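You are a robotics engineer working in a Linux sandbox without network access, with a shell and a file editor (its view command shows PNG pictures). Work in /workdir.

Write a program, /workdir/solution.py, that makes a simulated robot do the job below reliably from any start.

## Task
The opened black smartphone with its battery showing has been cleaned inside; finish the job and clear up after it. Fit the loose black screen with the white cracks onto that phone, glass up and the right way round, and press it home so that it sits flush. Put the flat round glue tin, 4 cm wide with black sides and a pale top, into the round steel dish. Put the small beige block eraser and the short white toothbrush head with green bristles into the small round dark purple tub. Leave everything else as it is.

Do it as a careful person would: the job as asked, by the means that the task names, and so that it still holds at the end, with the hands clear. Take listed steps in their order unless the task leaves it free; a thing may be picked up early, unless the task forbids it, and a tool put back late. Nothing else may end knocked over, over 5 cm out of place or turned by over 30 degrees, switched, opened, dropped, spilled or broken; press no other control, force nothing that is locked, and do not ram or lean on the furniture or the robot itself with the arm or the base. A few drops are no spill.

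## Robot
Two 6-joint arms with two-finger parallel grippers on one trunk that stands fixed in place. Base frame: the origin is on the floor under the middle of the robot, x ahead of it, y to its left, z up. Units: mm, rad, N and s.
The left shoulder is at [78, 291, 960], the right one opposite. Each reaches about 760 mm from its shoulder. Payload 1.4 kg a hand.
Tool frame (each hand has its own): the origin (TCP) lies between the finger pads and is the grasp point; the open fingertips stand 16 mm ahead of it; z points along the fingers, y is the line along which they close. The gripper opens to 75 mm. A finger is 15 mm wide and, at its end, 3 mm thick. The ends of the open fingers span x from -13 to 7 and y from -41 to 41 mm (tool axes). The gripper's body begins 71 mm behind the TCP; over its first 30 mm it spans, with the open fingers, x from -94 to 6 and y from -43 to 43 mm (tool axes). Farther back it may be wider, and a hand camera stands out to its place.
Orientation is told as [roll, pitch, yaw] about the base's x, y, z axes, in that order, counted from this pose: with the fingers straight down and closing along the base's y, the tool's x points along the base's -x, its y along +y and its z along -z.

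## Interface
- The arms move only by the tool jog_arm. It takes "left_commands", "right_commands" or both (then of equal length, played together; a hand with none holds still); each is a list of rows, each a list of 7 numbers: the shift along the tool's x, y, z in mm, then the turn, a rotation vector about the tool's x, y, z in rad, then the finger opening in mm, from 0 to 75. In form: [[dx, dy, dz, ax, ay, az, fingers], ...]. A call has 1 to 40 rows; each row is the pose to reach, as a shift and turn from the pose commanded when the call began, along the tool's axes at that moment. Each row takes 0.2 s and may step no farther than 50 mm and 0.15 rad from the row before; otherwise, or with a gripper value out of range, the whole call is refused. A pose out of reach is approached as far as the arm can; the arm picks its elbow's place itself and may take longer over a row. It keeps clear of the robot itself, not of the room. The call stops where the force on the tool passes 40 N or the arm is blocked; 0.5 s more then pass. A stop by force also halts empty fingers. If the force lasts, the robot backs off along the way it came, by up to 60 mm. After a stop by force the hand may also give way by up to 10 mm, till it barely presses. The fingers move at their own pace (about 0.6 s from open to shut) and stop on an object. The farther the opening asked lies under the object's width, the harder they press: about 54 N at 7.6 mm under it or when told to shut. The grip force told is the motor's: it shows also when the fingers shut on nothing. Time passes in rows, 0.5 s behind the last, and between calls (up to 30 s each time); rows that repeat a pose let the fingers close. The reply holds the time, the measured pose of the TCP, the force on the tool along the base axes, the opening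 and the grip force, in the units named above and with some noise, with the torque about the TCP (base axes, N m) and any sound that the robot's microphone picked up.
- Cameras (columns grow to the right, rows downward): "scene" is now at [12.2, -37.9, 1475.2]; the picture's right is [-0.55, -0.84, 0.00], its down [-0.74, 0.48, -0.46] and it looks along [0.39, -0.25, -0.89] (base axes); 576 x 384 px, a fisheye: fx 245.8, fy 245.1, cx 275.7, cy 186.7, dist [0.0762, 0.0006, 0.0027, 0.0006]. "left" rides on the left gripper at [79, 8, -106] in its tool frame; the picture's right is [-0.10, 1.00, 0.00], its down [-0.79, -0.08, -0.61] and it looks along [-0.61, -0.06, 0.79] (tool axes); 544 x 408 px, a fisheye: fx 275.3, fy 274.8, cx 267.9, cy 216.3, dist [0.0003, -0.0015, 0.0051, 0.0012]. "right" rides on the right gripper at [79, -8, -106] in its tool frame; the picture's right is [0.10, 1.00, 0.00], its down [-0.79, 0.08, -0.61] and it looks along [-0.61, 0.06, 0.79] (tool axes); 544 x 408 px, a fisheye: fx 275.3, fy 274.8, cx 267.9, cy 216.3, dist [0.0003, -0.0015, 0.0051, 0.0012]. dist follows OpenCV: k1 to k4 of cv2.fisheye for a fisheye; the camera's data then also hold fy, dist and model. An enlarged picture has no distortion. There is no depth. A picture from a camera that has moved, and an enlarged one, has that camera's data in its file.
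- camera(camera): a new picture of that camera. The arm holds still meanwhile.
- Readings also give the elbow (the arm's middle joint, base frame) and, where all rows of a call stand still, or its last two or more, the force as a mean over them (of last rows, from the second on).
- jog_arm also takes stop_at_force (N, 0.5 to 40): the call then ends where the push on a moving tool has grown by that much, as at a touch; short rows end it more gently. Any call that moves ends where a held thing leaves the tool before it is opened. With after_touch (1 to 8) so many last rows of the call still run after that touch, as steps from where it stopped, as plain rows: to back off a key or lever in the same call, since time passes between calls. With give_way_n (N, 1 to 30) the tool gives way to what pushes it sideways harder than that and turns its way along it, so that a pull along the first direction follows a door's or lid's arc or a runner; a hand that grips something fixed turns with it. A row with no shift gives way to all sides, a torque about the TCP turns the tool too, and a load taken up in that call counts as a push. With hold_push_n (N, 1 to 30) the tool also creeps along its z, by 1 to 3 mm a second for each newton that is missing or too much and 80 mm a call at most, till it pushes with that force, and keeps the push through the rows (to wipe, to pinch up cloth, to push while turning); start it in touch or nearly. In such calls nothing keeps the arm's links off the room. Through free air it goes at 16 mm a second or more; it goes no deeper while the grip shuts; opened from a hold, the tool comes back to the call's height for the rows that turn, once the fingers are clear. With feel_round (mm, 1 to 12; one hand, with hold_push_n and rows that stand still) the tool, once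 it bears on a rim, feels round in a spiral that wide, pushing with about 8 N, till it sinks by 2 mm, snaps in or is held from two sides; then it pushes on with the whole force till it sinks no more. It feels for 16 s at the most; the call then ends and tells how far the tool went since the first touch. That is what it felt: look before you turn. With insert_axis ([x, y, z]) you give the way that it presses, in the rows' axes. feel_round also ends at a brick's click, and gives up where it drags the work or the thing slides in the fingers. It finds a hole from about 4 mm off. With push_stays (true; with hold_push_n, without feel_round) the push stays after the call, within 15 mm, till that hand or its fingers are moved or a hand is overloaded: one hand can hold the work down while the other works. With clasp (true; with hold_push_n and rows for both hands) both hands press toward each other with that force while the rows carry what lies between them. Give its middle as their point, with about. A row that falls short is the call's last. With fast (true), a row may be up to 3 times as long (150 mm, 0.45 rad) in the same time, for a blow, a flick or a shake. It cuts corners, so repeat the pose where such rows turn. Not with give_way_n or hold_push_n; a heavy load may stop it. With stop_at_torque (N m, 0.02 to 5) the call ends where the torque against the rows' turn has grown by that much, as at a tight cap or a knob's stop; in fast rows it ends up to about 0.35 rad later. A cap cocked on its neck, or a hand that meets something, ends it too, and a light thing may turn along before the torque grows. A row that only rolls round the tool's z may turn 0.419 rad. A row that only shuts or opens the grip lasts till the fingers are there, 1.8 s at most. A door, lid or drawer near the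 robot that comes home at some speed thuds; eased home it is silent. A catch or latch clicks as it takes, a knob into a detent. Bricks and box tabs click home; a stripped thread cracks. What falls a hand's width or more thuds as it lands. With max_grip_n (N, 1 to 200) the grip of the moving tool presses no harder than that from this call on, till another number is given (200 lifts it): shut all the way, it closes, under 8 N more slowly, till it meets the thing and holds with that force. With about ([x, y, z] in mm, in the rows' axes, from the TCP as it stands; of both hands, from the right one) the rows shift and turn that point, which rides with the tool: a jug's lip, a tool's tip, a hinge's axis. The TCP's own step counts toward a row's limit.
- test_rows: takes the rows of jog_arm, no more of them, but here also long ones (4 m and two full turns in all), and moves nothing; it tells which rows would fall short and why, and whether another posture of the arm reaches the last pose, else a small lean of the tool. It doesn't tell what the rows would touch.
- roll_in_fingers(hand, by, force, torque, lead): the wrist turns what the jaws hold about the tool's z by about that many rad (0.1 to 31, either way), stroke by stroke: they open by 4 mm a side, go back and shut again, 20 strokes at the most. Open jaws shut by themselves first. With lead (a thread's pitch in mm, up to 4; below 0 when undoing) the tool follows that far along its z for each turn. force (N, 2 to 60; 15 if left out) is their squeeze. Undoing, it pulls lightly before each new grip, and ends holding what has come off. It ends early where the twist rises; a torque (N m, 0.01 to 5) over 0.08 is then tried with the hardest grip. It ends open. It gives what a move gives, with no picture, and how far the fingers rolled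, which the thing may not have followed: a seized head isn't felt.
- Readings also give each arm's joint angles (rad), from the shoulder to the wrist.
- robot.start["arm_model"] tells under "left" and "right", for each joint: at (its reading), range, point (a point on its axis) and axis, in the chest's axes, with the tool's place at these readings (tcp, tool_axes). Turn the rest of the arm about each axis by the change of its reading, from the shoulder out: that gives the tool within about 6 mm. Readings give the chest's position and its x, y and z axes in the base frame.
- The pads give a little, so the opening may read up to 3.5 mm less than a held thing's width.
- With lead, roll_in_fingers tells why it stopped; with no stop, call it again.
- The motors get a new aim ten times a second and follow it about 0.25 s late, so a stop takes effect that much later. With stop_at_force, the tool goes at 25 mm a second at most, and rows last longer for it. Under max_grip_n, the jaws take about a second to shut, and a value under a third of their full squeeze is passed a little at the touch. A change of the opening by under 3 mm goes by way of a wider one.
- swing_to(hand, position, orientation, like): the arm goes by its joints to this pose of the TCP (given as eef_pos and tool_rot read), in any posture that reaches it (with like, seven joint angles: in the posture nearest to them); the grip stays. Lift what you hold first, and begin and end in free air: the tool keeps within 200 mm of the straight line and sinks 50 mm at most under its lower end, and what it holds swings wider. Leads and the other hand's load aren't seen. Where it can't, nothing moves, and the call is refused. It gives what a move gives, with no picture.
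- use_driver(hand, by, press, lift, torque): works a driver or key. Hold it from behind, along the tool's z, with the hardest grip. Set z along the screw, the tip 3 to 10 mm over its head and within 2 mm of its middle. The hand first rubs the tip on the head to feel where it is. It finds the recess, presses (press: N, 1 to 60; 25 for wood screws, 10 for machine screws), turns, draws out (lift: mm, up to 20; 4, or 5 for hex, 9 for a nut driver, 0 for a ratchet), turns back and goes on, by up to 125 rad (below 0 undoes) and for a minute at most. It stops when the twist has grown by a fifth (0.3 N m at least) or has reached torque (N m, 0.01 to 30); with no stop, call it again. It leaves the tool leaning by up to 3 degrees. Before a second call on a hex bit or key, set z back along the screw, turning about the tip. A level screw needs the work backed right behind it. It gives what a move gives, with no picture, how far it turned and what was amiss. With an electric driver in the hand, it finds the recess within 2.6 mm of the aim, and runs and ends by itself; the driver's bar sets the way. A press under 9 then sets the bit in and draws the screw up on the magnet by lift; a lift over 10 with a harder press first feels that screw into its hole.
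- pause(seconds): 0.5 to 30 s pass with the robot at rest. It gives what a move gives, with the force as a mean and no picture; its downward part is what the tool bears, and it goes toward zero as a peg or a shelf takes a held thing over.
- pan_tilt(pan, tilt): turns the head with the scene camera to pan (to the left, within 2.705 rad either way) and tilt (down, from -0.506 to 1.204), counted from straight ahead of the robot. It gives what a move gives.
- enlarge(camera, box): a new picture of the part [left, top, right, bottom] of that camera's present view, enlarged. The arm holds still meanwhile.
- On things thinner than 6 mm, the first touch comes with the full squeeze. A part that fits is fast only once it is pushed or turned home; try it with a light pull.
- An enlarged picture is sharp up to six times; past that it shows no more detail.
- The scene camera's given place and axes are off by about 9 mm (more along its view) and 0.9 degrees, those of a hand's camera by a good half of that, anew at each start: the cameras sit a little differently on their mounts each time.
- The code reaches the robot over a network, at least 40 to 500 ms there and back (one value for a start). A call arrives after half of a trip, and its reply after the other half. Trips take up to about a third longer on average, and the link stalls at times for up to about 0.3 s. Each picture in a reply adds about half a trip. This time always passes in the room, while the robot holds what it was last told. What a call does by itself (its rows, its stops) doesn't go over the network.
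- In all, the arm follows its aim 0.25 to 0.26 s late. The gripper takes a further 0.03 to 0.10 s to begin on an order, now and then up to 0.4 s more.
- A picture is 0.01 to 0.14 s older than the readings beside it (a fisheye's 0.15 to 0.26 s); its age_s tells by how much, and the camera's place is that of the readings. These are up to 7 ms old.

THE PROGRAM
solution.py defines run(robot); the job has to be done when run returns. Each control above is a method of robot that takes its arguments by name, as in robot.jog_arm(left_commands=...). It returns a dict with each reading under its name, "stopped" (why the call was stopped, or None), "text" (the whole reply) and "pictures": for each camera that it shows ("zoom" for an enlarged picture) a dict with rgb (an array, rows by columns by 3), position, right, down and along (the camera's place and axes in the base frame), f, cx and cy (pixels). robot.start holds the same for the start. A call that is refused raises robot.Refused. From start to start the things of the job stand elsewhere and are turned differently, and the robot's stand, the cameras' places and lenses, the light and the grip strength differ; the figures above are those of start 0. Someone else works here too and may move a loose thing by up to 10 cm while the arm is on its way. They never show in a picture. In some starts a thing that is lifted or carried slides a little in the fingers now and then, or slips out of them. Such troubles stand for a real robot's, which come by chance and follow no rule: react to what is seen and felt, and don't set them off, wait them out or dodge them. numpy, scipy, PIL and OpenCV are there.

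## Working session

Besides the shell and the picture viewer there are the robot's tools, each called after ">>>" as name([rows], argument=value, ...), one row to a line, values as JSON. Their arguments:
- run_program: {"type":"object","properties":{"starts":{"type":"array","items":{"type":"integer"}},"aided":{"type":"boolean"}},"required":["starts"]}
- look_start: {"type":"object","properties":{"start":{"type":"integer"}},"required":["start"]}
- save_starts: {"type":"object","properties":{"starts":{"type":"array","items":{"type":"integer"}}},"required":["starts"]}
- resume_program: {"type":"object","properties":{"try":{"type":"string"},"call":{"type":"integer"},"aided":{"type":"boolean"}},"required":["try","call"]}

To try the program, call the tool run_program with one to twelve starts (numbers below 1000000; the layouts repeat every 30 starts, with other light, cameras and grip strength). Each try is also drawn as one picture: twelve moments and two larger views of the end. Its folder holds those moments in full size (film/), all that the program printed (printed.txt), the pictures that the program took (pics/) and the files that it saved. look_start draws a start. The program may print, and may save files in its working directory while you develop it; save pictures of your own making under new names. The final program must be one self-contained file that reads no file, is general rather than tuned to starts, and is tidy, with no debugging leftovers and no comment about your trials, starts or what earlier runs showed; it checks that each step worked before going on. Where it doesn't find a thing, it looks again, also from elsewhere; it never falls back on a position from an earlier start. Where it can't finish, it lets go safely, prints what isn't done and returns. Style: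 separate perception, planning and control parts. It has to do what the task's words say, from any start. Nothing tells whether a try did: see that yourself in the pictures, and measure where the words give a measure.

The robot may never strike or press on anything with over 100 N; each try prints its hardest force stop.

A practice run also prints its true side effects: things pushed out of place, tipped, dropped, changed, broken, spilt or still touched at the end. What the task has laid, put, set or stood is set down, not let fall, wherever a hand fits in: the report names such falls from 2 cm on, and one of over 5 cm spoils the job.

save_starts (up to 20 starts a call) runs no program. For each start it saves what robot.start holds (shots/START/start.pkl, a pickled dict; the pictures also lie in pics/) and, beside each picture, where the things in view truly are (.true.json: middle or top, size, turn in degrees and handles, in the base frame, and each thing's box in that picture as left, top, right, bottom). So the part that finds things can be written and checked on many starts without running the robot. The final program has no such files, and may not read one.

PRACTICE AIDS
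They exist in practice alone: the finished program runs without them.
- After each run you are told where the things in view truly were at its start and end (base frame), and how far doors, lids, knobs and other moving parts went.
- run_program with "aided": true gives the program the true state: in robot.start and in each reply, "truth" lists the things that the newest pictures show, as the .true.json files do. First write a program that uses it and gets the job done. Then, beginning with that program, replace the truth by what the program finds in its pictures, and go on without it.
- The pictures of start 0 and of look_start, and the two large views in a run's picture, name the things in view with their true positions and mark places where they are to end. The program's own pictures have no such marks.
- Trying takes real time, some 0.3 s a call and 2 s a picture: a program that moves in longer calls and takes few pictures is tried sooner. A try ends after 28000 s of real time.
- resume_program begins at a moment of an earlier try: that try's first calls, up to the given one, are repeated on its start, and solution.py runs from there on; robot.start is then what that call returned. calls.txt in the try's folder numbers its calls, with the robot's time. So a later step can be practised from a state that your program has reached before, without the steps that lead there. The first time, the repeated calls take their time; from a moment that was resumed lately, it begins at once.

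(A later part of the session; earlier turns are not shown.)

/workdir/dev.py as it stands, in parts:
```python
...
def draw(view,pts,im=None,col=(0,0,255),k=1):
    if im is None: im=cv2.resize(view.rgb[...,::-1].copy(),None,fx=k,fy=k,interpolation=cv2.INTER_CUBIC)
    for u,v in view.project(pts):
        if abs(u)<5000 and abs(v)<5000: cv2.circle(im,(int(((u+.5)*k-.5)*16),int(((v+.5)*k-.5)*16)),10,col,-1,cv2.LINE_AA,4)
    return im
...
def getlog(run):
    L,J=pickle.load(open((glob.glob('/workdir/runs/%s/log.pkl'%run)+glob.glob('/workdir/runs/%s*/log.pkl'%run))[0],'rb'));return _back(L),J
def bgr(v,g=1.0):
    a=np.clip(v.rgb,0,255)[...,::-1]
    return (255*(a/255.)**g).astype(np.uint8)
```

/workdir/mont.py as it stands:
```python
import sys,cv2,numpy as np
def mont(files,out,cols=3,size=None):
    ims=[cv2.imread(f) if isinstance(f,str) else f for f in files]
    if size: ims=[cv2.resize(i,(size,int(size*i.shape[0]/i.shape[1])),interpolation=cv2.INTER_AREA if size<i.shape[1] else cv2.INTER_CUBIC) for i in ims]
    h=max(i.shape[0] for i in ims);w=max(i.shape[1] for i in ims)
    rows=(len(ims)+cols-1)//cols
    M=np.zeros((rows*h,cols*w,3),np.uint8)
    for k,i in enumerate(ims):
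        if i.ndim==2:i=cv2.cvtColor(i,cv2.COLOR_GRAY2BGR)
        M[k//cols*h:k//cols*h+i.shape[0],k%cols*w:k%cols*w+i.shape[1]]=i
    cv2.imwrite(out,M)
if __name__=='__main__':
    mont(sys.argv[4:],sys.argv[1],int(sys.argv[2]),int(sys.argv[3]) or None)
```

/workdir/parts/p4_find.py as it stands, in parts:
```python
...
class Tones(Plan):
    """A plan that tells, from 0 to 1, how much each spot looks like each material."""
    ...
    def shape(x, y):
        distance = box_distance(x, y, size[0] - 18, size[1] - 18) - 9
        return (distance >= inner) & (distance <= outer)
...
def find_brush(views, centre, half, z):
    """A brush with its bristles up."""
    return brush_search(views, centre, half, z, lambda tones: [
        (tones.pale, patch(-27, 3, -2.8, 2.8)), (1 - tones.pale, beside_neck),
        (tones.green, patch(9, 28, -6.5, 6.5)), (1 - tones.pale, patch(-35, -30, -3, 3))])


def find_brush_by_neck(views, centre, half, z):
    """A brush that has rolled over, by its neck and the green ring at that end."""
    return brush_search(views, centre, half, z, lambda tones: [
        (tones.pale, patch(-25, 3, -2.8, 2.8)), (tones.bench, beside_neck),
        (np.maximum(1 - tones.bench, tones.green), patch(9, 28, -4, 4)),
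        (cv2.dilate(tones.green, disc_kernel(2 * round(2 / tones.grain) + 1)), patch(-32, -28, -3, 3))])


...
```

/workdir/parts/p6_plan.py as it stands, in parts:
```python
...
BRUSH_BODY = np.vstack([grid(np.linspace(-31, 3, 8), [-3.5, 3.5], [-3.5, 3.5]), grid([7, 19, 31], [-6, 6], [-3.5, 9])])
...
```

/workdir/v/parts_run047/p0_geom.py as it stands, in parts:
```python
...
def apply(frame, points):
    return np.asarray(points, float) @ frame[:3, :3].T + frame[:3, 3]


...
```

```bash
cd /workdir && cat parts/p7_hand.py parts/x_debug.py dev.py
```

```text
# ======================================================================
# Control: one hand
# ======================================================================

OPEN = 75.0


class Halted(Exception):
    """A step ended early, because something was in the way, had moved or was lost."""


# Pictures that make no sense can also end a step, by way of the fits.
TROUBLE = (Halted, ValueError, cv2.error)


class Hand:
    """Moves one hand in the map's frame, making up for its joints' friction and its readings' errors."""

    SLACK = np.array([3.0, 12.0, 2.0, 1.0, 3.0, 5.0]) / 1000
    PARKED = np.array([0.0, -0.35, 1.40, 1.35, np.pi / 2, 0.0])

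    def __init__(self, robot, side):
        self.robot, self.side = robot, side
        self.nominal = Arm(robot.start, side)
        self.calibration = Calibration(self.nominal)
        self.reply = robot.start
        self.opening = OPEN
        self.snaps = 0
        self.command, self.aim_known = self.joints(), True
        self.sag = np.zeros(6)
        self.shift, self.twist = np.zeros(3), np.eye(3)
        self.mount = inverse(self.reading()) @ View(robot.start["pictures"][side]).pose

    @property
    def arm(self):
        return self.calibration.arm

    def reading(self):
        rotation = Rotation.from_euler("xyz", self.reply[self.side + "_tool_rot"]).as_matrix() @ DOWN
        return pose(rotation, self.reply[self.side + "_eef_pos"])

    def joints(self):
        rounded = np.array(self.reply[self.side + "_joint angles"])[self.nominal.used]
        return self.nominal.solve(self.reading(), rounded)[0]

    def width(self):
        return self.reply[self.side + "_width"]

    def pose(self):
        """Where the tool is: the calibrated arm's pose, plus what the last sighting nearby added to that."""
        modelled = self.arm.forward(self.joints())
        return pose(self.twist @ modelled[:3, :3], modelled[:3, 3] + self.shift)

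    def as_modelled(self, goal):
        return pose(self.twist.T @ goal[:3, :3], goal[:3, 3] - self.shift)

    def is_at(self, tool):
        """Takes note of where the tool has been seen to be."""
        self.calibration.add(self.joints(), tool)
        modelled = self.arm.forward(self.joints())
        self.shift, self.twist = tool[:3, 3] - modelled[:3, 3], tool[:3, :3] @ modelled[:3, :3].T

    def leave_place(self):
        """Drops the part of the correction that holds only near the last sighting."""
        self.shift, self.twist = np.zeros(3), np.eye(3)

    def _call(self, control, **arguments):
        try:
            reply = control(**arguments)
        except self.robot.Refused as refusal:
            raise Halted(f"the robot refused: {refusal}") from refusal
        self.snaps += any("heard" in line and "snap" in line for line in reply["text"].splitlines())
        return reply

    def _play(self, commands, **options):
        """Sends joint commands as rows, one for each."""
        for first in range(0, len(commands), 40):
            part = commands[first:first + 40]
            origin = inverse(self.nominal.forward(self.command))
            frames = [origin @ self.nominal.forward(joints) for joints in part]
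            rows = [[*map(float, f[:3, 3]), *map(float, turn_vector(f[:3, :3])), float(self.opening)] for f in frames]
            self.reply = self._call(self.robot.jog_arm, **{self.side + "_commands": rows}, **options)
            self.command = part[-1]
            TRACE(self)  #dbg
            if self.reply["stopped"]:
                self.command, self.aim_known = self.joints() + self.sag, False
                raise Halted(str(self.reply["stopped"]))

    def _follow(self, path, learn=0.3, rest=3):
        """Runs along joint angles, leading each joint by its slack in the way that it turns, and comes to rest."""
        start = self.joints()
        way, commands = np.zeros(6), []
        for before, joints in zip([start] + path, path):
            way = np.clip(way + (joints - before) / 0.003, -1, 1)
            commands.append(np.clip(joints + self.sag + way * self.SLACK, *self.nominal.limits.T))
        self._play(self._in_rows(commands) + commands[-1:] * rest)
        self.sag += learn * np.clip(path[-1] - self.joints(), -0.01, 0.01)

    def _in_rows(self, commands):
        """Fills in commands so that no row steps too far."""
        rows = []
        for before, after in zip([self.command] + commands, commands):
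            gap = inverse(self.nominal.forward(before)) @ self.nominal.forward(after)
            count = 1 + int(max(np.linalg.norm(gap[:3, 3]) / 42, np.linalg.norm(turn_vector(gap[:3, :3])) / 0.125,
                                np.abs(after - before).max() / 0.1))
            rows += [before + (after - before) * (i + 1) / count for i in range(count)]
        return rows

    @staticmethod
    def _eased(count):
        return (1 - np.cos(np.pi * np.arange(1, count + 1) / count)) / 2

    def move(self, *goals, pace=25.0, learn=0.3, strict=True):
        """Goes straight from pose to pose, at about pace mm a row; unless strict, the tool may lean to get there."""
        frames = [self.as_modelled(goal) for goal in (self.pose(), *goals)]
        marks = np.cumsum([0] + [distance(a, b) + 1e-6 for a, b in zip(frames, frames[1:])])
        path, joints = [], self.joints()
        for mark in marks[-1] * self._eased(int(marks[-1] / pace) + 2):
            leg = min(np.searchsorted(marks, mark), len(goals)) - 1
            part = (mark - marks[leg]) / (marks[leg + 1] - marks[leg])
            joints, short = self.arm.solve(between(frames[leg], frames[leg + 1], part), joints, 200 if strict else 20)
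            if strict and short > 15:
                raise Halted("out of reach")
            path.append(joints)
        self._follow(path, learn)

    def rise(self, height, pace=8.0):
        self.move(raised(self.pose(), height), pace=pace, learn=0, strict=False)

    def miss(self, goal):
        """How far the tool is from a pose, as a shift and turn in the goal's axes."""
        gap = inverse(goal) @ self.pose()
        return np.r_[gap[:3, 3], turn_vector(gap[:3, :3])]

    def nudge(self, goal, learn=0.2, rows=1):
        """One small step towards a pose; the shoulder, which moves in jerks, is left still where that will do."""
        joints, goal = self.joints(), self.as_modelled(goal)
        frame, jacobian = self.arm.jacobian(joints, 60)
        miss = np.r_[goal[:3, 3] - frame[:3, 3], 60 * turn_vector(goal[:3, :3] @ frame[:3, :3].T)]
        change = damped_step(jacobian, miss, 1)
        if abs(change[Arm.SHOULDER]) < 0.008:
            jacobian[:, Arm.SHOULDER] = 0
            change = damped_step(jacobian, miss, 100)
        self._follow([joints + change * (i + 1) / rows for i in range(rows)], learn, rest=2)

    def settle(self, goal, within=1.0, pace=25.0, tries=8):
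        """Goes to a pose and corrects till the readings agree with it, within so many mm along each axis."""
        free_sag = self.sag.copy()
        if np.linalg.norm(self.miss(goal) * [1, 1, 1, 150, 150, 150]) > 7:
            self.move(goal, pace=pace)
        for tried in range(tries):
            miss = np.abs(self.miss(goal))
            if np.all(miss[:3] < within) and np.all(miss[3:] < np.mean(within) / 60):
                return
            if tried > 1 and np.linalg.norm(miss[:3]) > 3.5: SAY('slow settle', tried, miss[:3])  #dbg
            if tried > 1 and np.linalg.norm(miss[:3]) > 7:
                self.sag = free_sag
                raise Halted("something is in the way")
            self.nudge(goal)

    def swing(self, *postures):
        """Goes by the joints through postures, in free air."""
        path, start = [], self.joints()
        for posture in postures:
            count = int(np.abs(posture - start).max() / 0.06) + 2
            path += [start + (posture - start) * part for part in self._eased(count)]
            start = posture
        self._follow(path)

    def fingers(self, opening, force=None, rows=3):
        self.opening = opening
        self._play([self.command] * rows, **({} if force is None else {"max_grip_n": force}))

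    def holding(self):
        """Whether the fingers have stopped on something."""
        return self.width() > self.opening + 2.5

    def still_holding(self):
        """The same, once the fingers have had time to close on what may be left between them."""
        self.fingers(self.opening, rows=5)
        return self.holding()

    def let_go(self):
        self.fingers(min(self.width() + SPARE_OPENING, OPEN), rows=4)

    def park(self):
        """Draws the hand up and back to its shoulder, then turns the arm straight ahead."""
        self.swing(np.r_[self.joints()[0], self.PARKED[1:]], self.PARKED)
        self.leave_place()
        if not self.aim_known:
            goal = self.nominal.forward(self.PARKED)
            self.reply = self._call(self.robot.swing_to, hand=self.side, position=goal[:3, 3].tolist(),
                                    orientation=Rotation.from_matrix(goal[:3, :3] @ DOWN).as_euler("xyz").tolist())
            self.command, self.aim_known, self.sag = self.PARKED, True, np.zeros(6)

    def withdraw(self):
        """Lets go, rises straight out of the work and parks; where the way is blocked, it rises higher first."""
        for clear in (85, 130, 180):
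            try:
                if self.holding():
                    self.let_go()
                height = MAT + clear - self.pose()[2, 3]
                if height > 0:
                    self.rise(height, pace=12)
                return self.park()
            except Halted as reason:
                print("The way back is blocked:", reason)

    def reach_out(self, goal):
        """Leaves the parked posture for a pose above the bench."""
        joints = self.arm.solve(goal)[0]
        self.swing(np.r_[joints[0], self.PARKED[1:]], joints)

    def picture(self, held=()):
        """A picture without the gripper and the thing whose points, in the tool's axes, are given."""
        return self._placed(self._call(self.robot.camera, camera=self.side)["pictures"][self.side], held)

    def located_picture(self, bench_map):
        """A picture from which the hand also learns where it truly is."""
        view = self.picture()
        camera = bench_map.locate(view, rough=not self.calibration.fixes)
        if camera is not None:
            self.is_at(camera @ inverse(self.mount))
            view.pose = camera
            SAY('  cal', self.side, np.degrees(self.calibration.errors[:6]), self.calibration.errors[6:9], 'left', self.shift)  #dbg
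        return view

    def enlarged(self, wide, points):
        """An enlarged picture of the part of a wide view that shows some points."""
        reply = self._call(self.robot.enlarge, camera=self.side, box=box_round(wide, points, 12))
        view = self._placed(reply["pictures"]["zoom"], ())
        view.pose = wide.pose
        return view

    def _placed(self, picture, held):
        view = View(picture)
        view.pose = self.pose() @ self.mount
        blank_gripper(view, self.mount, self.width())
        if len(held):
            blank(view, apply(inverse(self.mount), held), 1)
        return view

    def get_ready(self):
        """Draws back from wherever it starts, parks, and finds its camera's place."""
        drawn_back = self.pose()
        drawn_back[0, 3] = min(drawn_back[0, 3], 200)
        try:
            self.move(drawn_back, strict=False)
        except Halted as reason:
            print("Could not draw back:", reason)
        self.withdraw()
        self.find_mount()

    def find_mount(self):
        """Finds where the camera sits on the hand from the outline of its fingers."""
        sightings = []
        for opening in (36.0, OPEN):
            self.fingers(opening, rows=4)
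            view = View(self._call(self.robot.enlarge, camera=self.side, box=[150, 130, 390, 370])["pictures"]["zoom"])
            view.pose = self.mount
            sightings.append((view, finger_outline(opening)))
        tool, share = fit_outline(sightings, np.eye(4), [5, 5, 5, 0.007, 0.007, 0.007], (14, 8, 4, 2, 1), brightness)
        if share > 0.5:
            self.mount = inverse(tool) @ self.mount
        KEEP('fing', self.side, sightings, share)  #dbg
        SAY('calib', round(share, 2), self.mount[:3, 3])  #dbg


def box_round(wide, points, margin):
    """The square part of a view that shows some points."""
    pixels = wide.project(points)
    height, width = wide.usable.shape
    half = min(np.ptp(pixels, axis=0).max() / 2 + margin, height / 2)
    u, v = np.clip((pixels.min(axis=0) + pixels.max(axis=0)) / 2, half, [width - half, height - half])
    return [int(u - half), int(v - half), int(u + half), int(v + half)]


import pickle
np.set_printoptions(precision=2,suppress=True,linewidth=200)
LOG=[];JOINTS=[]
def _plain(a):
    if isinstance(a,View): return {'_view':{k:(v.copy() if hasattr(v,'copy') else v) for k,v in a.__dict__.items()}}
    if isinstance(a,(list,tuple)): return [_plain(x) for x in a]
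    if isinstance(a,dict): return {k:_plain(x) for k,x in a.items()}
    if isinstance(a,np.ndarray): return a.copy()
    if isinstance(a,(str,int,float,bool,type(None),np.generic)): return a
    return None
def KEEP(*a):
    LOG.append(_plain(a))
def TRACE(h):
    r=h.reply
    JOINTS.append((h.side,h.command.copy(),h.joints(),h.sag.copy(),r[h.side+'_ft_force'],np.array(r[h.side+'_joint angles'])[h.nominal.used],h.reading(),h.nominal.forward(h.command),r[h.side+'_wrist_torque']))
    extra=[l for l in r['text'].split('\n') if not l.startswith(('clock','left_','right_','chest','head pan')) and 'joints allow' not in l]
    if extra or r['stopped']: SAY('!!',r['clock'],r['stopped'],extra)
def DUMP():
    pickle.dump((LOG,JOINTS),open('log.pkl','wb'))
def six(T): return np.r_[T[:3,3],np.degrees(turn_vector(T[:3,:3]))]
def truth(r,*names):
    return [(t['name'][-6:],t.get('centre'),t.get('yaw'),t.get('tilt'),t.get('foot_top_z')) for t in r.get('truth',[]) if t['name'] in names]

NAMES={'phone':'cracked phone','screen':'cracked screen','tin':'UV glue tin','eraser':'rubber eraser','brush':'toothbrush head','tub':'screw tub','dish':'steel parts dish'}
LINES=[];MARK=[0]
def SAY(*a):
    LINES.append(' '.join(str(np.round(x,1)) if isinstance(x,np.ndarray) else str(x) for x in a))
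def TR(h,*names):
    r=h.reply
    if 'truth' not in r: return ''
    t1=[]
    if not all(any(x['name']==NAMES[n] for x in r['truth']) for n in names): t1=h.robot.camera(camera='scene').get('truth',[])
    t={x['name']:x for x in list(h.reply.get('truth',[]))+list(t1)}
    return ' '.join('%s=%s'%(n,(t[NAMES[n]].get('centre'),t[NAMES[n]].get('yaw'),t[NAMES[n]].get('tilt'),t[NAMES[n]].get('foot_top_z')) if NAMES[n] in t else None) for n in names).replace('.0','')
def SURVEY(s):
    SAY('SURVEY',*['%s %s'%(n,np.round(np.r_[F[:3,3],np.degrees(yaw_of(F))]).astype(int)) for n,F in s.things.items()])
    SAY('  scores',*[('%s %.2f'%(k[1],k[3]) if k[0]=='find' else 'slab %s %.2f/%.2f'%tuple(k[1:])) for k in LOG[MARK[0]:] if k[0] in('find','slab')]);MARK[0]=len(LOG)
_run=run
def run(robot):
    try: _run(robot)
    finally:
        DUMP();open('say.txt','w').write('\n'.join(LINES)+'\n')
import glob,pickle,sys,time
KEPT=[]
def KEEP(*a): KEPT.append(a)
def SAY(*a): print(*a)
for _f in sorted(glob.glob('/workdir/parts/p[0-9]*.py')): exec(compile(open(_f).read(),_f,'exec'))
from mont import mont
np.set_printoptions(precision=3,suppress=True,linewidth=200)
rpy=lambda r:Rotation.from_euler('xyz',r).as_matrix()@DOWN
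tool=lambda r,h:pose(rpy(r[h+'_tool_rot']),r[h+'_eef_pos'])
six=lambda T:np.r_[T[:3,3],np.degrees(turn_vector(T[:3,:3]))]
def draw(view,pts,im=None,col=(0,0,255),k=1):
    if im is None: im=cv2.resize(view.rgb[...,::-1].copy(),None,fx=k,fy=k,interpolation=cv2.INTER_CUBIC)
    for u,v in view.project(pts):
        if abs(u)<5000 and abs(v)<5000: cv2.circle(im,(int(((u+.5)*k-.5)*16),int(((v+.5)*k-.5)*16)),10,col,-1,cv2.LINE_AA,4)
    return im
def calib(log,h):
    vs=[]
    for hh,r,z in log['fing']:
        if hh==h:
            v=View(z);v.pose=vs[0][0].pose if vs else inverse(tool(r,h))@v.pose
            if r[h+'_width']>30: vs.append((v,finger_outline(r[h+'_width'])))
    F,sh=fit_outline(vs,np.eye(4),np.array([5,5,5,.007,.007,.007]),(12,7,3,1.5,.8),brightness)
    return inverse(F)@vs[0][0].pose,sh
def box_outline(frame,eye,L,W,H,c):
    o=Outline.rectangle(L,W,c);e=apply(inverse(frame),eye)
    o.points[np.sum((e-o.points)*o.outward,1)>0,2]=-H
    return o
def _back(a):
    if isinstance(a,dict) and '_view' in a:
        v=View.__new__(View);v.__dict__.update(a['_view']);return v
    if isinstance(a,list): return [_back(x) for x in a]
    if isinstance(a,dict): return {k:_back(x) for k,x in a.items()}
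    return a
def getlog(run):
    L,J=pickle.load(open((glob.glob('/workdir/runs/%s/log.pkl'%run)+glob.glob('/workdir/runs/%s*/log.pkl'%run))[0],'rb'));return _back(L),J
def bgr(v,g=1.0):
    a=np.clip(v.rgb,0,255)[...,::-1]
    return (255*(a/255.)**g).astype(np.uint8)
```

```bash
cd /workdir && cat parts/p8_job.py; cat x_drop2.py; head -30 runs/050_start10/say.txt
```

```text
# ======================================================================
# Control: the job
# ======================================================================

class Head:
    """Takes sharp overview pictures of the bench; its camera's pose sets the map's frame."""

    SPOTS = [(x, y, MAT) for x in (400, 620) for y in (-200, 0, 200)]

    def __init__(self, robot):
        self.robot = robot
        robot.pan_tilt(pan=0.0, tilt=1.0)
        self.wide = View(robot.camera(camera="scene")["pictures"]["scene"])
        self.boxes = [box_round(self.wide, [spot], 50) for spot in self.SPOTS]
        self.first = None

    def survey(self):
        views = [View(self.robot.enlarge(camera="scene", box=box)["pictures"]["zoom"]) for box in self.boxes]
        if self.first is None:
            self.wide.pose = levelled_pose(views, Survey.CENTRE, Survey.HALF)
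        for view in views:
            view.pose = self.wide.pose
        KEEP('tiles', views)  #dbg
        survey = Survey(views, self.first)
        self.first = survey.first_colours, survey.first_things
        SURVEY(survey)  #dbg
        return survey


class Stowing:
    """One try at putting a small thing into its holder."""

    def __init__(self, hand, item, plan, survey, obstacles):
        self.hand, self.item, self.plan, self.survey, self.obstacles = hand, item, plan, survey, obstacles
        self.held, self.taken_at = None, None

    def run(self):
        self.take()
        try:
            self.put()
        except TROUBLE:
            if self.hand.still_holding():
                self.put_back()
            raise

    def grip(self, frame, height=0.0):
        return raised(grip_pose(self.item, frame, self.plan.hold, self.plan.grip_yaw, self.plan.grip_tilt), height)

    def see_from_above(self):
        """The thing's pose, from a hand's picture and the survey's together."""
        item, mapped = self.item, self.survey.things[self.item.name]
        view = self.hand.located_picture(self.survey.map)
        height = mapped[2, 3] if item.name in self.survey.stowed else None
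        seen = find(item.name, [view], mapped[:3, 3], item.span, height)
        KEEP('sight', item.name, view, self.hand.pose(), mapped, seen, (), self.hand.mount)  #dbg
        if seen is None:
            raise Halted(f"the {item.name} is not where it was")
        frame, mismatch = triangulate(seen, view.pose[:3, 3], mapped, self.survey.eyes[item.name], item.noise)
        SAY('sight', item.name, 'd', frame[:3, 3] - mapped[:3, 3], 'mis', round(mismatch, 1))  #dbg
        if mismatch > 8:
            raise Halted(f"the {item.name} has moved")
        return frame

    def see_closely(self, frame):
        """The thing's pose once more, from just over it."""
        item, view = self.item, self.hand.picture()
        seen = find(item.name, [view], frame[:3, 3], item.span, frame[2, 3])
        KEEP('close', item.name, view, self.hand.pose(), frame, seen)  #dbg
        SAY('close: not seen' if seen is None else 'close %s' % (seen[:3, 3] - frame[:3, 3]).round(1))  #dbg
        seen = frame if seen is None else slid(seen, view.pose[:3, 3], frame[2, 3])
        if apart(seen, frame) > 10 or bare(view, seen, 4) > 0.7:
            raise Halted(f"the {item.name} has moved")
        return seen

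    def see_holder(self):
        name = self.item.holder
        mapped, view = self.survey.things[name], self.hand.picture(self.held)
        seen = find(name, [view], mapped[:3, 3], 65) if name == "tub" else None
        KEEP('holder', name, view, self.hand.pose(), mapped, seen)  #dbg
        SAY('holder', name, None if seen is None else seen[:3, 3] - mapped[:3, 3])  #dbg
        if seen is not None and apart(seen, mapped) < 10:
            return between(mapped, seen, 0.5)
        if bare(view, mapped, RADII[name] - 6) > 0.25:
            raise Halted(f"the {name} has moved")
        return mapped

    def take(self):
        hand, item = self.hand, self.item
        hand.opening = item.opening
        hover = look_height(self.plan.grip_tilt)
        hand.reach_out(self.grip(self.survey.things[item.name], hover + 44))
        frame = self.see_from_above()
        hand.move(self.grip(frame, hover), pace=12)
        frame = self.see_closely(frame)
        hand.settle(self.grip(frame, item.depth + 5), 1.5, pace=8)
        free_sag = hand.sag.copy()
        hand.move(self.grip(frame, -self.plan.deeper), pace=5, learn=0)
        hand.settle(self.grip(frame, -self.plan.deeper), 1.2, tries=4)
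        hand.sag = free_sag
        KEEP('grasp', item.name, hand.picture(), hand.pose(), frame)  #dbg
        SAY('at grip', hand.miss(self.grip(frame))[:3], 'toe', apply(hand.pose(), TOE), TR(hand, item.name))  #dbg
        hand.fingers(0, force=20, rows=6)
        SAY('width', hand.width(), TR(hand, item.name))  #dbg
        if not item.least - 4.5 < hand.width() < item.width + 8:
            hand.fingers(item.opening)
            raise Halted(f"the fingers missed the {item.name}")
        self.taken_at = hand.pose()
        self.held = apply(inverse(hand.pose()) @ frame, item.body)
        self.held[:, 1] -= self.held[:, 1].mean()
        hand.leave_place()

    def carry(self, goal):
        """Carries the thing low over the bench to a pose, or to just above it."""
        points = np.vstack([gripper_points(self.item.width), self.held])
        self.hand.move(*self.obstacles.way(self.hand.pose(), goal, points), pace=18)
        self.check_hold()

    def check_hold(self):
        if not self.hand.holding():
            raise Halted(f"the {self.item.name} has slipped out")

    def put(self):
        hand, item = self.hand, self.item
        holder = self.survey.things[item.holder]
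        height = holder[2, 3] + 8 - apply(holder @ self.plan.release, self.held)[:, 2].min()
        self.carry(raised(holder @ self.plan.release, height))
        SAY('carried', apply(hand.pose(), self.held).mean(0), TR(hand, item.name))  #dbg
        release = self.see_holder() @ self.plan.release
        hand.settle(raised(release, height - 3), 1.5, pace=8, tries=3)
        self.check_hold()
        hand.move(release, pace=6, learn=0)
        hand.settle(release, 2.5, tries=2)
        KEEP('release', item.name, hand.picture(), hand.pose(), self.held)  #dbg
        SAY('lowered', hand.miss(release)[:3], apply(hand.pose(), self.held).mean(0), 'low', apply(hand.pose(), self.held)[:, 2].min(), TR(hand, item.name, item.holder))  #dbg
        hand.let_go()
        SAY('let go', TR(hand, item.name, item.holder))  #dbg

    def put_back(self):
        self.carry(self.taken_at)
        self.hand.move(raised(self.taken_at, 2), pace=5, learn=0)


class Fitting:
    """One try at laying the screen on the phone and pressing it home."""

    # How far the screen's and the phone's poses may be off at a look.
    LOOSE = [5, 5, 4, 0.03, 0.012, 0.05], [4, 4, 3, 0.008, 0.008, 0.03]
    LIFTED = [4, 1.5, 2, 0.03, 0.06, 0.02], [3, 3, 2, 0.005, 0.005, 0.02]
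    CARRIED = [0.4, 0.4, 1.5, 0.01, 0.02, 0.005], [4, 4, 2, 0.005, 0.005, 0.02]
    HOVERING = [0.3, 0.3, 0.7, 0.005, 0.01, 0.004], [1.5, 1.2, 0.7, 0.002, 0.002, 0.006]

    NARROW = 64.0

    def __init__(self, hand, end, tilt, bench_map, screen, phone):
        self.hand, self.tilt, self.map = hand, tilt, bench_map
        self.screen, self.phone = screen @ end, phone @ end
        self.held, self.taken_at = None, None
        self.snaps_before = hand.snaps

    def run(self):
        self.approach()
        if apart(self.screen, self.phone) < 2.5:
            self.press()
        if not self.home():
            self.take()
            try:
                self.lay()
            except TROUBLE:
                if self.hand.still_holding():
                    self.put_back()
                raise
            self.press()

    def home(self):
        return self.hand.snaps > self.snaps_before

    def over(self, frame, height, along=0.0):
        return over(frame, height, along, self.tilt)

    def offset(self):
        """The screen's place and yaw as counted from the phone."""
        gap = inverse(self.phone) @ self.screen
        return np.r_[gap[:3, 3], yaw_of(gap)]

    def see(self, spreads, reaches, wide=None):
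        """Looks at the screen and the phone; tells for each what share of its edge was found."""
        hand = self.hand
        if self.held is not None:
            if not hand.holding():
                raise Halted("the screen has slipped out")
            self.screen = hand.pose() @ self.held
        wide = wide or hand.picture()
        views = [wide, hand.enlarged(wide, corners(self.screen, (185, 75)))]
        frames, shares = fit_pair(views, [self.screen, self.phone], spreads, reaches)
        KEEP('see', views, hand.pose(), [self.screen, self.phone], frames, shares, self.held, spreads, reaches)  #dbg
        SAY('see', np.round(100 * np.array(shares)).astype(int), 'ds', six(inverse(self.screen) @ frames[0]), 'dp', six(inverse(self.phone) @ frames[1])[[0, 1, 2, 5]], 'rel', six(inverse(frames[1]) @ frames[0]))  #dbg
        self.screen, self.phone = (new if share > 0.4 else old
                                   for old, new, share in zip((self.screen, self.phone), frames, shares))
        if self.held is not None:
            self.held = inverse(hand.pose()) @ self.screen
        return shares

    def approach(self):
        hand = self.hand
        hand.opening = self.NARROW
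        hand.reach_out(self.over(self.screen, 60, 20))
        wide = hand.located_picture(self.map)
        screen_share, phone_share = self.see(self.LOOSE, (6, 3, 1.5, 1), wide)
        if max(screen_share, phone_share * (apart(self.screen, self.phone) < 5)) < 0.4:
            raise Halted("the screen is not where it was")

    def line_up(self):
        hand = self.hand
        hand.opening = self.NARROW
        for _ in range(3):
            hand.settle(self.over(self.screen, 6.5), 1.0, pace=10)
            if max(self.see(self.LOOSE, (5, 3, 1.5, 1))) < 0.4:
                raise Halted("the screen is not where it was")
            miss = np.abs(hand.miss(self.over(self.screen, 6.5)))
            if miss[1] < 1.2 and miss[3:].max() < 0.015:
                break

    def take(self):
        """Spreads the fingertips just over the glass, so that they find even a narrow gap at its edge, and grips it."""
        hand = self.hand
        self.line_up()
        hand.nudge(self.over(self.screen, 3.2), 0, 2)
        hand.settle(self.over(self.screen, 0.8), (2.0, 1.2, 0.8), tries=3)
        SAY('on glass', hand.miss(self.over(self.screen, 0))[:3])  #dbg
        hand.fingers(OPEN)
        self.see(self.LIFTED, (4, 2, 1))
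        for height in (-2.3, -4.5, -5.8):
            hand.nudge(self.over(self.screen, height), 0, 2)
        self.close_on_edges()
        self.taken_at = hand.pose()
        self.held = inverse(hand.pose()) @ self.screen
        self.held[1:3, 3] = 0, np.clip(self.held[2, 3], 12, 15)
        hand.rise(max(PHONE_TOP + 15 - self.screen[2, 3], 12), pace=4)

    def close_on_edges(self):
        """Shuts the fingers; where they catch the phone under the screen as well, they try again a little higher."""
        hand = self.hand
        for _ in range(5):
            SAY('closing at', hand.miss(self.over(self.screen, 0))[:3], TR(hand, 'phone', 'screen'))  #dbg
            hand.fingers(55, force=20, rows=6)
            SAY('width', hand.width())  #dbg
            if hand.width() < 66:
                break
            if hand.width() < 70.4:
                return
            depth = hand.miss(self.over(self.screen, 0))[2]
            hand.fingers(OPEN)
            hand.settle(self.over(self.screen, max(0.8 - depth, -2.0)), (1.5, 1.0, 0.4), tries=4)
        raise Halted("the fingers missed the screen")

    def above(self, height, along=0.0):
        """The tool's pose that holds the screen's top face at a height over the phone."""
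        return self.phone @ pose(None, (along, 0, height)) @ inverse(self.held)

    def lay(self):
        """Shows the camera the screen's near end, then the phone's, and lines the two up just over the rim."""
        hand = self.hand
        self.see(self.LIFTED, (5, 3, 2, 1))
        hand.move(self.above(16, -8), pace=10)
        self.see((self.LIFTED[0], self.HOVERING[1]), (5, 3, 2, 1))
        SAY('held', six(pose(DOWN) @ self.held), TR(hand, 'phone', 'screen'))  #dbg
        hand.move(self.above(12, 12), pace=6)
        if self.see(self.CARRIED, (9, 5, 2, 1))[1] < 0.5:
            raise Halted("the phone is not where it was")
        for _ in range(6):
            hand.settle(self.above(5.8, 0.4), (0.6, 0.6, 1.2), pace=4, tries=5)
            self.see(self.HOVERING, (3, 1.5, 1))
            along, across, height, yaw = self.offset()
            if abs(along - 0.3) < 0.9 and abs(across) < 0.9 and height < 7.5 and abs(yaw) < 0.012:
                break
        SAY('down', TR(hand, 'phone', 'screen'))  #dbg
        hand.let_go()
        self.held = None
        hand.rise(10, pace=4)
        SAY('laid', TR(hand, 'phone', 'screen'))  #dbg

    def put_back(self):
        self.hand.move(raised(self.taken_at, 19), pace=10)
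        self.hand.move(raised(self.taken_at, 3), pace=4, learn=0)

    def press(self):
        """Presses the glass till it snaps in; the soft arm turns each mm of aim beyond it into about a newton."""
        hand = self.hand
        hand.fingers(30.0)
        hand.move(self.over(self.phone, 10), pace=8)
        for depth in (7, 14):
            hand.move(self.over(self.phone, -depth), pace=3, learn=0)
            SAY('pressed', hand.snaps, hand.miss(self.over(self.phone, 2))[:3], hand.reply[hand.side + '_ft_force'], TR(hand, 'phone', 'screen'))  #dbg
            if self.home():
                break
        hand.rise(12, pace=6)


class Job:
    """Runs the steps, looks at the outcome of each, and tries again where it is not as wanted."""

    TRIES = 6

    def __init__(self, robot):
        self.robot, self.head, self.survey = robot, None, None
        self.hands = {side: Hand(robot, side) for side in ("left", "right")}
        self.undone = {"screen": "the screen is not pressed home on the phone"}
        self.undone.update({item.name: f"the {item.name} is not in the {item.holder}" for item in ITEMS})

    def run(self):
        self.get_ready()
        if self.fit_screen():
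            del self.undone["screen"]
        for item in ITEMS * 2:
            if item.name in self.undone and self.stow(item):
                del self.undone[item.name]

    def get_ready(self):
        """Clears the view, maps the bench, and lets each hand find its place on that map."""
        for hand in self.hands.values():
            hand.get_ready()
        self.head = Head(self.robot)
        self.survey = self.head.survey()
        for hand in self.hands.values():
            self.look_out(hand, lambda view: bool(hand.calibration.fixes))

    def arms(self):
        return {side: hand.arm for side, hand in self.hands.items() if hand.calibration.fixes}

    def look_out(self, hand, enough):
        """Takes pictures from high over the bench till one of them is enough."""
        try:
            for number, place in enumerate(lookouts(hand.arm)):
                (hand.move if number else hand.reach_out)(place)
                if enough(hand.located_picture(self.survey.map)):
                    break
        except TROUBLE as reason:
            print("Could not look from there:", reason)
        hand.withdraw()

    def seek(self, settled):
        """Looks again with the head, then with each hand, till settled() holds; tells whether it does."""
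        def enough(view):
            self.survey.add([view])
            SURVEY(self.survey)  #dbg
            return settled()

        if not settled():
            self.survey = self.head.survey()
        for side in self.arms():
            if not settled():
                self.look_out(self.hands[side], enough)
        return settled()

    def attempt(self, action):
        """Runs one try of a step, clears the view of the bench and surveys the outcome."""
        try:
            action.run()
        except TROUBLE as reason:
            print("Starting over:", reason)
            SAY('HALTED', reason)  #dbg
        action.hand.withdraw()
        self.survey = self.head.survey()

    def screen_and_phone(self, last_phone):
        """Their poses, or None; a phone that the screen has come to cover is where it was last seen."""
        screen, phone = (self.survey.things.get(name) for name in ("screen", "phone"))
        if (screen is None or phone is None) and last_phone is not None:
            phone = last_phone if phone is None else phone
            screen = find_screen_on(self.survey.newest, phone)
        return None if screen is None or phone is None else (resting(screen, phone), phone)

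    def fit_screen(self):
        phone = None
        for _ in range(self.TRIES):
            if not self.seek(lambda: self.screen_and_phone(phone) is not None):
                return False
            screen, phone = self.screen_and_phone(phone)
            plan = plan_fitting(self.arms(), screen, phone)
            SAY('PLAN screen', plan and (plan[0], plan[2]), six(screen), six(phone))  #dbg
            if plan is None:
                return False
            side, end, tilt = plan
            fitting = Fitting(self.hands[side], end, tilt, self.survey.map, screen, phone)
            self.attempt(fitting)
            if fitting.home():
                return True
            phone = laid_flat(fitting.phone @ end, PHONE_TOP)
        return False

    def stow(self, item):
        """Puts a thing away. One that shows in its holder may be balanced on the rim, and is sought there first."""
        failed, rim_is_clear = [], False
        for tries_left in range(self.TRIES, -1, -1):
            if not self.seek(lambda: item.name in self.survey.stowed or self.survey.lies_outside(item.name)):
                return False
            seems_stowed = item.name in self.survey.stowed
            if seems_stowed:
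                perch = self.survey.perch(item.name)
                SAY('perch', perch is not None and perch[:3, 3])  #dbg
                if perch is None or rim_is_clear:
                    return True
                self.survey.things[item.name] = perch
            obstacles = Obstacles(self.survey, item.name)
            plan = plan_transfer(self.arms(), item, self.survey, obstacles, failed) if tries_left else None
            SAY('PLAN', item.name, plan and (plan.side, round(plan.grip_yaw, 2), plan.grip_tilt, plan.deeper))  #dbg
            if plan is None:
                return False
            stowing = Stowing(self.hands[plan.side], item, plan, self.survey, obstacles)
            self.attempt(stowing)
            failed.append(plan)
            rim_is_clear = seems_stowed and stowing.held is None


def run(robot):
    job = Job(robot)
    try:
        job.run()
    except TROUBLE as reason:
        print("Giving up:", reason)
        for hand in job.hands.values():
            hand.withdraw()
    print("Not done: " + "; ".join(job.undone.values()) if job.undone else "The job is done.")

_carry=Stowing.carry;_dropped=set()
Job.fit_screen=lambda self: True

def _carry2(self,goal):
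    n=self.item.name
    if n!='brush' or n in _dropped: return _carry(self,goal)
    _dropped.add(n)
    rng=np.random.default_rng(int(abs(self.hand.robot.start['left_eef_pos'][0]*1000+self.hand.robot.start['right_eef_pos'][1]*77))+len(n))
    way=self.obstacles.way(self.hand.pose(),goal,np.vstack([gripper_points(self.item.width),self.held]))
    k=max(2,int(round(len(way)*rng.uniform(0.5,0.82))))
    self.hand.move(*way[:k],pace=18)
    SAY('DROP',n,k,len(way),apply(self.hand.pose(),self.held).mean(0)-self.survey.things['tub'][:3,3])
    self.hand.fingers(self.item.width+9,rows=4)
    self.hand.fingers(0,rows=4)
    SAY('LANDED',TR(self.hand,n,'tub'))
    raise Halted('dropped '+n)
Stowing.carry=_carry2
calib 0.9 [  82.2    8.  -116.7]
calib 0.89 [  77.3  -12.  -102.8]
SURVEY phone [439 -90 770  87] screen [363 -87 766  89] tin [445  48 774   0] eraser [ 564 -102  772    0] brush [500  50 766 -42] tub [360  47 797   0] dish [635 -11 812   0]
  scores slab phone 0.90/1.00 slab screen 0.61/0.98 slab phone 0.84/1.00 slab screen 0.79/0.98 tin 0.96 eraser 0.76 brush 0.87 tub 0.62 dish 0.47 tin 0.05 fallen_tin 0.05 in_eraser 0.00 in_brush 0.00 back 0.08
locate 93 [  5.2  -6.5 -11.3   3.9  -0.4  -0.3]
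  cal left [-0.1  0.2  0.1  3.5 -0.6 -0.1] [-3.8  5.5 -2.1] left [-0.   0.1 -0. ]
locate 133 [ 6.  -9.4 -7.8  0.7  0.7 -2.6]
  cal right [ 0.3  0.   0.   0.8  0.8 -2.2] [-12.4   5.5  -0.5] left [-0.1  0.1 -0. ]
PLAN tin ('right', np.float64(0.71), 0.5, 0)
locate 119 [ 2.7 -1.  -4.7  0.1  0.2  0.1]
  cal right [ 0.7  0.3  0.1  0.2  0.9 -1.6] [-15.3   1.2   1.8] left [-1.1 -0.9  0.5]
sight tin d [0.1 1.5 0.2] mis 2.0
close [ -9.9 -28.8   0. ]
HALTED the tin has moved
SURVEY phone [439 -90 770  87] screen [363 -87 766  89] tin [435  20 774   0] eraser [ 564 -102  772    0] brush [500  50 766 -42] tub [360  47 797   0] dish [635 -11 812   0]
  scores tin 0.98 tin 0.97 slab phone 0.84/1.00 slab screen 0.79/0.98 tin 0.95 eraser 0.76 brush 0.87 tub 0.62 dish 0.47 tin 0.05 fallen_tin 0.05 in_eraser 0.00 in_brush 0.00 back 0.08
PLAN tin ('right', np.float64(1.29), 0.78, 0)
locate 61 [ 0.4 -1.4 -1.  -0.2  0.1  0.2]
  cal right [ 0.9  0.2  0.1  0.4  0.8 -1.4] [-13.8   0.5   1.4] left [-0.3 -0.6 -0.4]
sight tin d [-0.9  1.5  0.4] mis 2.1
close [-0.7  1.   0. ]
bare 0.0
at grip [ 0.5 -0.8  0.4] toe [433.7  21.9 765.3] tin=([455, 16, 768], -92, 0, [763, 774])
width 41.0 tin=([454, 16, 769], -92, 0, [763, 774])
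carried [624.6 -16.  840. ] tin=([641, -22, 839], -139, 0, [833, 845])
holder dish None
bare 0.0
lowered [0.6 0.9 0.2] [624.4 -15.2 791. ] low 785.3896835817865 tin=([642, -22, 790], -139, 0, [784, 796]) dish=([658, -15, 791], -90, 0, [770, 812])
let go tin=([642, -22, 790], -139, 0, [784, 795]) dish=([658, -15, 791], -90, 0, [770, 812])
SURVEY phone [439 -90 770  87] screen [363 -87 766  89] tin [638 -19 774   0] eraser [ 564 -102  772    0] brush [500  50 766 -42] tub [360  47 797   0] dish [635 -11 812   0]
```

```bash
cd /workdir && sed -n 30,70p runs/050_start10/say.txt; cat > t29.py <<'E'
from dev import *
L,J=getlog('050_start10')
ims=[]
for e in L:
    if e[0]=='sight' and e[1]=='brush':
        v=e[2];m=e[4]
        ims.append(draw(v,apply(m,BRUSH_BODY)))
        t=Tones([v],m[:3,3],55,m[2,3],0.25)
        ims.append(bgr(t))
        print(find_brush([v],m[:3,3],55,m[2,3])[1],find_brush_by_neck([v],m[:3,3],55,m[2,3])[1])
print(len(ims))
ims=[cv2.resize(i,(408*i.shape[1]//i.shape[0],408)) for i in ims]
rows=[np.hstack(ims[i:i+4]) for i in range(0,12,4)]
cv2.imwrite('v/m.png',np.vstack(rows))
E
python3 t29.py
```

```text
SURVEY phone [439 -90 770  87] screen [363 -87 766  89] tin [638 -19 774   0] eraser [ 564 -102  772    0] brush [500  50 766 -42] tub [360  47 797   0] dish [635 -11 812   0]
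  scores tin 0.99 tin 0.99 slab phone 0.84/1.00 slab screen 0.79/0.98 tin 0.92 eraser 0.76 brush 0.85 tub 0.62 dish 0.47 tin 0.83 in_eraser 0.00 in_brush 0.00 back 0.08
perch False
PLAN eraser ('right', np.float64(0.37), 0.6, 0)
locate 125 [-0.8  1.1 -2.   0.7  0.3  0.3]
  cal right [ 0.8  0.3  0.1  0.5  0.8 -1.5] [-14.4   1.2   2.3] left [-1.2 -0.5  0.5]
sight eraser d [-3.5  0.8  5. ] mis 0.4
close [-0.   1.1  0. ]
bare 0.0
at grip [-0.4 -0.3  0. ] toe [ 557.1 -100.7  772.2] eraser=([581, -105, 773], -90, 7, [767, 779])
width 25.1 eraser=([582, -106, 773], -79, 11, [766, 780])
carried [359.8  46.3 820.4] eraser=([384, 42, 818], -53, 7, [812, 824])
holder tub [-2.5  3.9  0. ]
lowered [ 1.6 -0.6  0.6] [356.8  47.6 779.6] low 771.2169431157403 eraser=([381, 44, 777], -52, 7, [771, 784]) tub=([380, 44, 781], -8, 0, [765, 797])
let go eraser=([381, 44, 773], -52, 0, [769, 778]) tub=([380, 44, 781], -8, 0, [765, 797])
SURVEY phone [439 -90 770  87] screen [363 -87 766  89] tin [638 -19 774   0] eraser [364  47 772   0] brush [500  50 766 -42] tub [360  47 797   0] dish [635 -11 812   0]
  scores eraser 0.67 eraser 0.78 tub 0.40 slab phone 0.84/1.00 slab screen 0.79/0.98 tin 0.91 eraser 0.50 brush 0.86 tub 0.64 dish 0.47 tin 0.83 in_eraser 1.41 in_brush 0.00 back 0.11
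perch False
PLAN brush ('left', 0, 0.5, 0)
locate 125 [-1.2 -2.1 -0.6  0.3  0.3  0.3]
  cal left [-0.3  0.5  0.1  3.1 -0.5 -0.4] [-6.8  5.  -1.4] left [-0.7  0.1 -0.9]
sight brush d [ 0.8 -1.4  1.2] mis 0.8
close [-0.3  2.1  0. ]
bare 0.03
at grip [-0.2 -0.7  0.2] toe [498.3  51.3 764.1] brush=([523, 44, 769], -43, 0, [763, 776])
width 5.2 brush=([523, 43, 770], -43, 7, [763, 777])
DROP brush 11 14 [27.7  4.1 37.7]
LANDED brush=([492, 51, 769], 165, 180, [763, 776]) tub=([380, 44, 781], -8, 0, [765, 797])
HALTED dropped brush
changed 0.84
SURVEY phone [439 -90 770  87] screen [363 -87 766  89] tin [638 -19 774   0] eraser [364  47 772   0] brush [477  54 766 166] tub [360  47 797   0] dish [635 -11 812   0]
  scores brush 0.78 brush 0.69 slab phone 0.84/1.00 slab screen 0.79/0.98 tin 0.92 eraser 0.50 brush 0.23 fallen_brush 0.98 tub 0.63 dish 0.47 tin 0.83 in_eraser 1.41 in_brush 0.00 back 0.12
PLAN brush ('left', 3.14, 0.5, 0)
locate 130 [ 0.5  0.9  0.1  0.4 -0.2  0.5]
  cal left [-0.4  0.5  0.1  3.2 -0.6 -0.7] [-6.2  4.4 -1. ] left [-0.  -0.1  0.1]
HALTED the brush is not where it was
changed 0.84
SURVEY phone [439 -90 770  87] screen [363 -87 766  89] tin [638 -19 774   0] eraser [364  47 772   0] brush [477  54 766 166] tub [360  47 797   0] dish [635 -11 812   0]
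  scores brush 0.00 fallen_brush 0.06 slab phone 0.84/1.00 slab screen 0.79/0.98 tin 0.92 eraser 0.50 brush 0.22 fallen_brush 0.98 tub 0.63 dish 0.47 tin 0.83 in_eraser 1.41 in_brush 0.00 back 0.12
PLAN brush ('left', 3.14, 0.35, 1)
locate 140 [ 0.3  0.2  0.2  0.2 -0.   0.2]
0.7826263904571533 0.9588288068771362
0.0022632204927504063 0.05951644852757454
0.003660601796582341 0.4652368724346161
0.09392987936735153 0.03976426273584366
0.0021636858582496643 0.03357461467385292
0.001999565400183201 0.05529211461544037
0.0023453799076378345 0.03731554374098778
0.021539678797125816 0.30387893319129944
0.0934787318110466 0.041871629655361176
0.0019265053560957313 0.047849129885435104
0.0016761786537244916 0.06745082139968872
0.023801466450095177 0.28540101647377014
24
```

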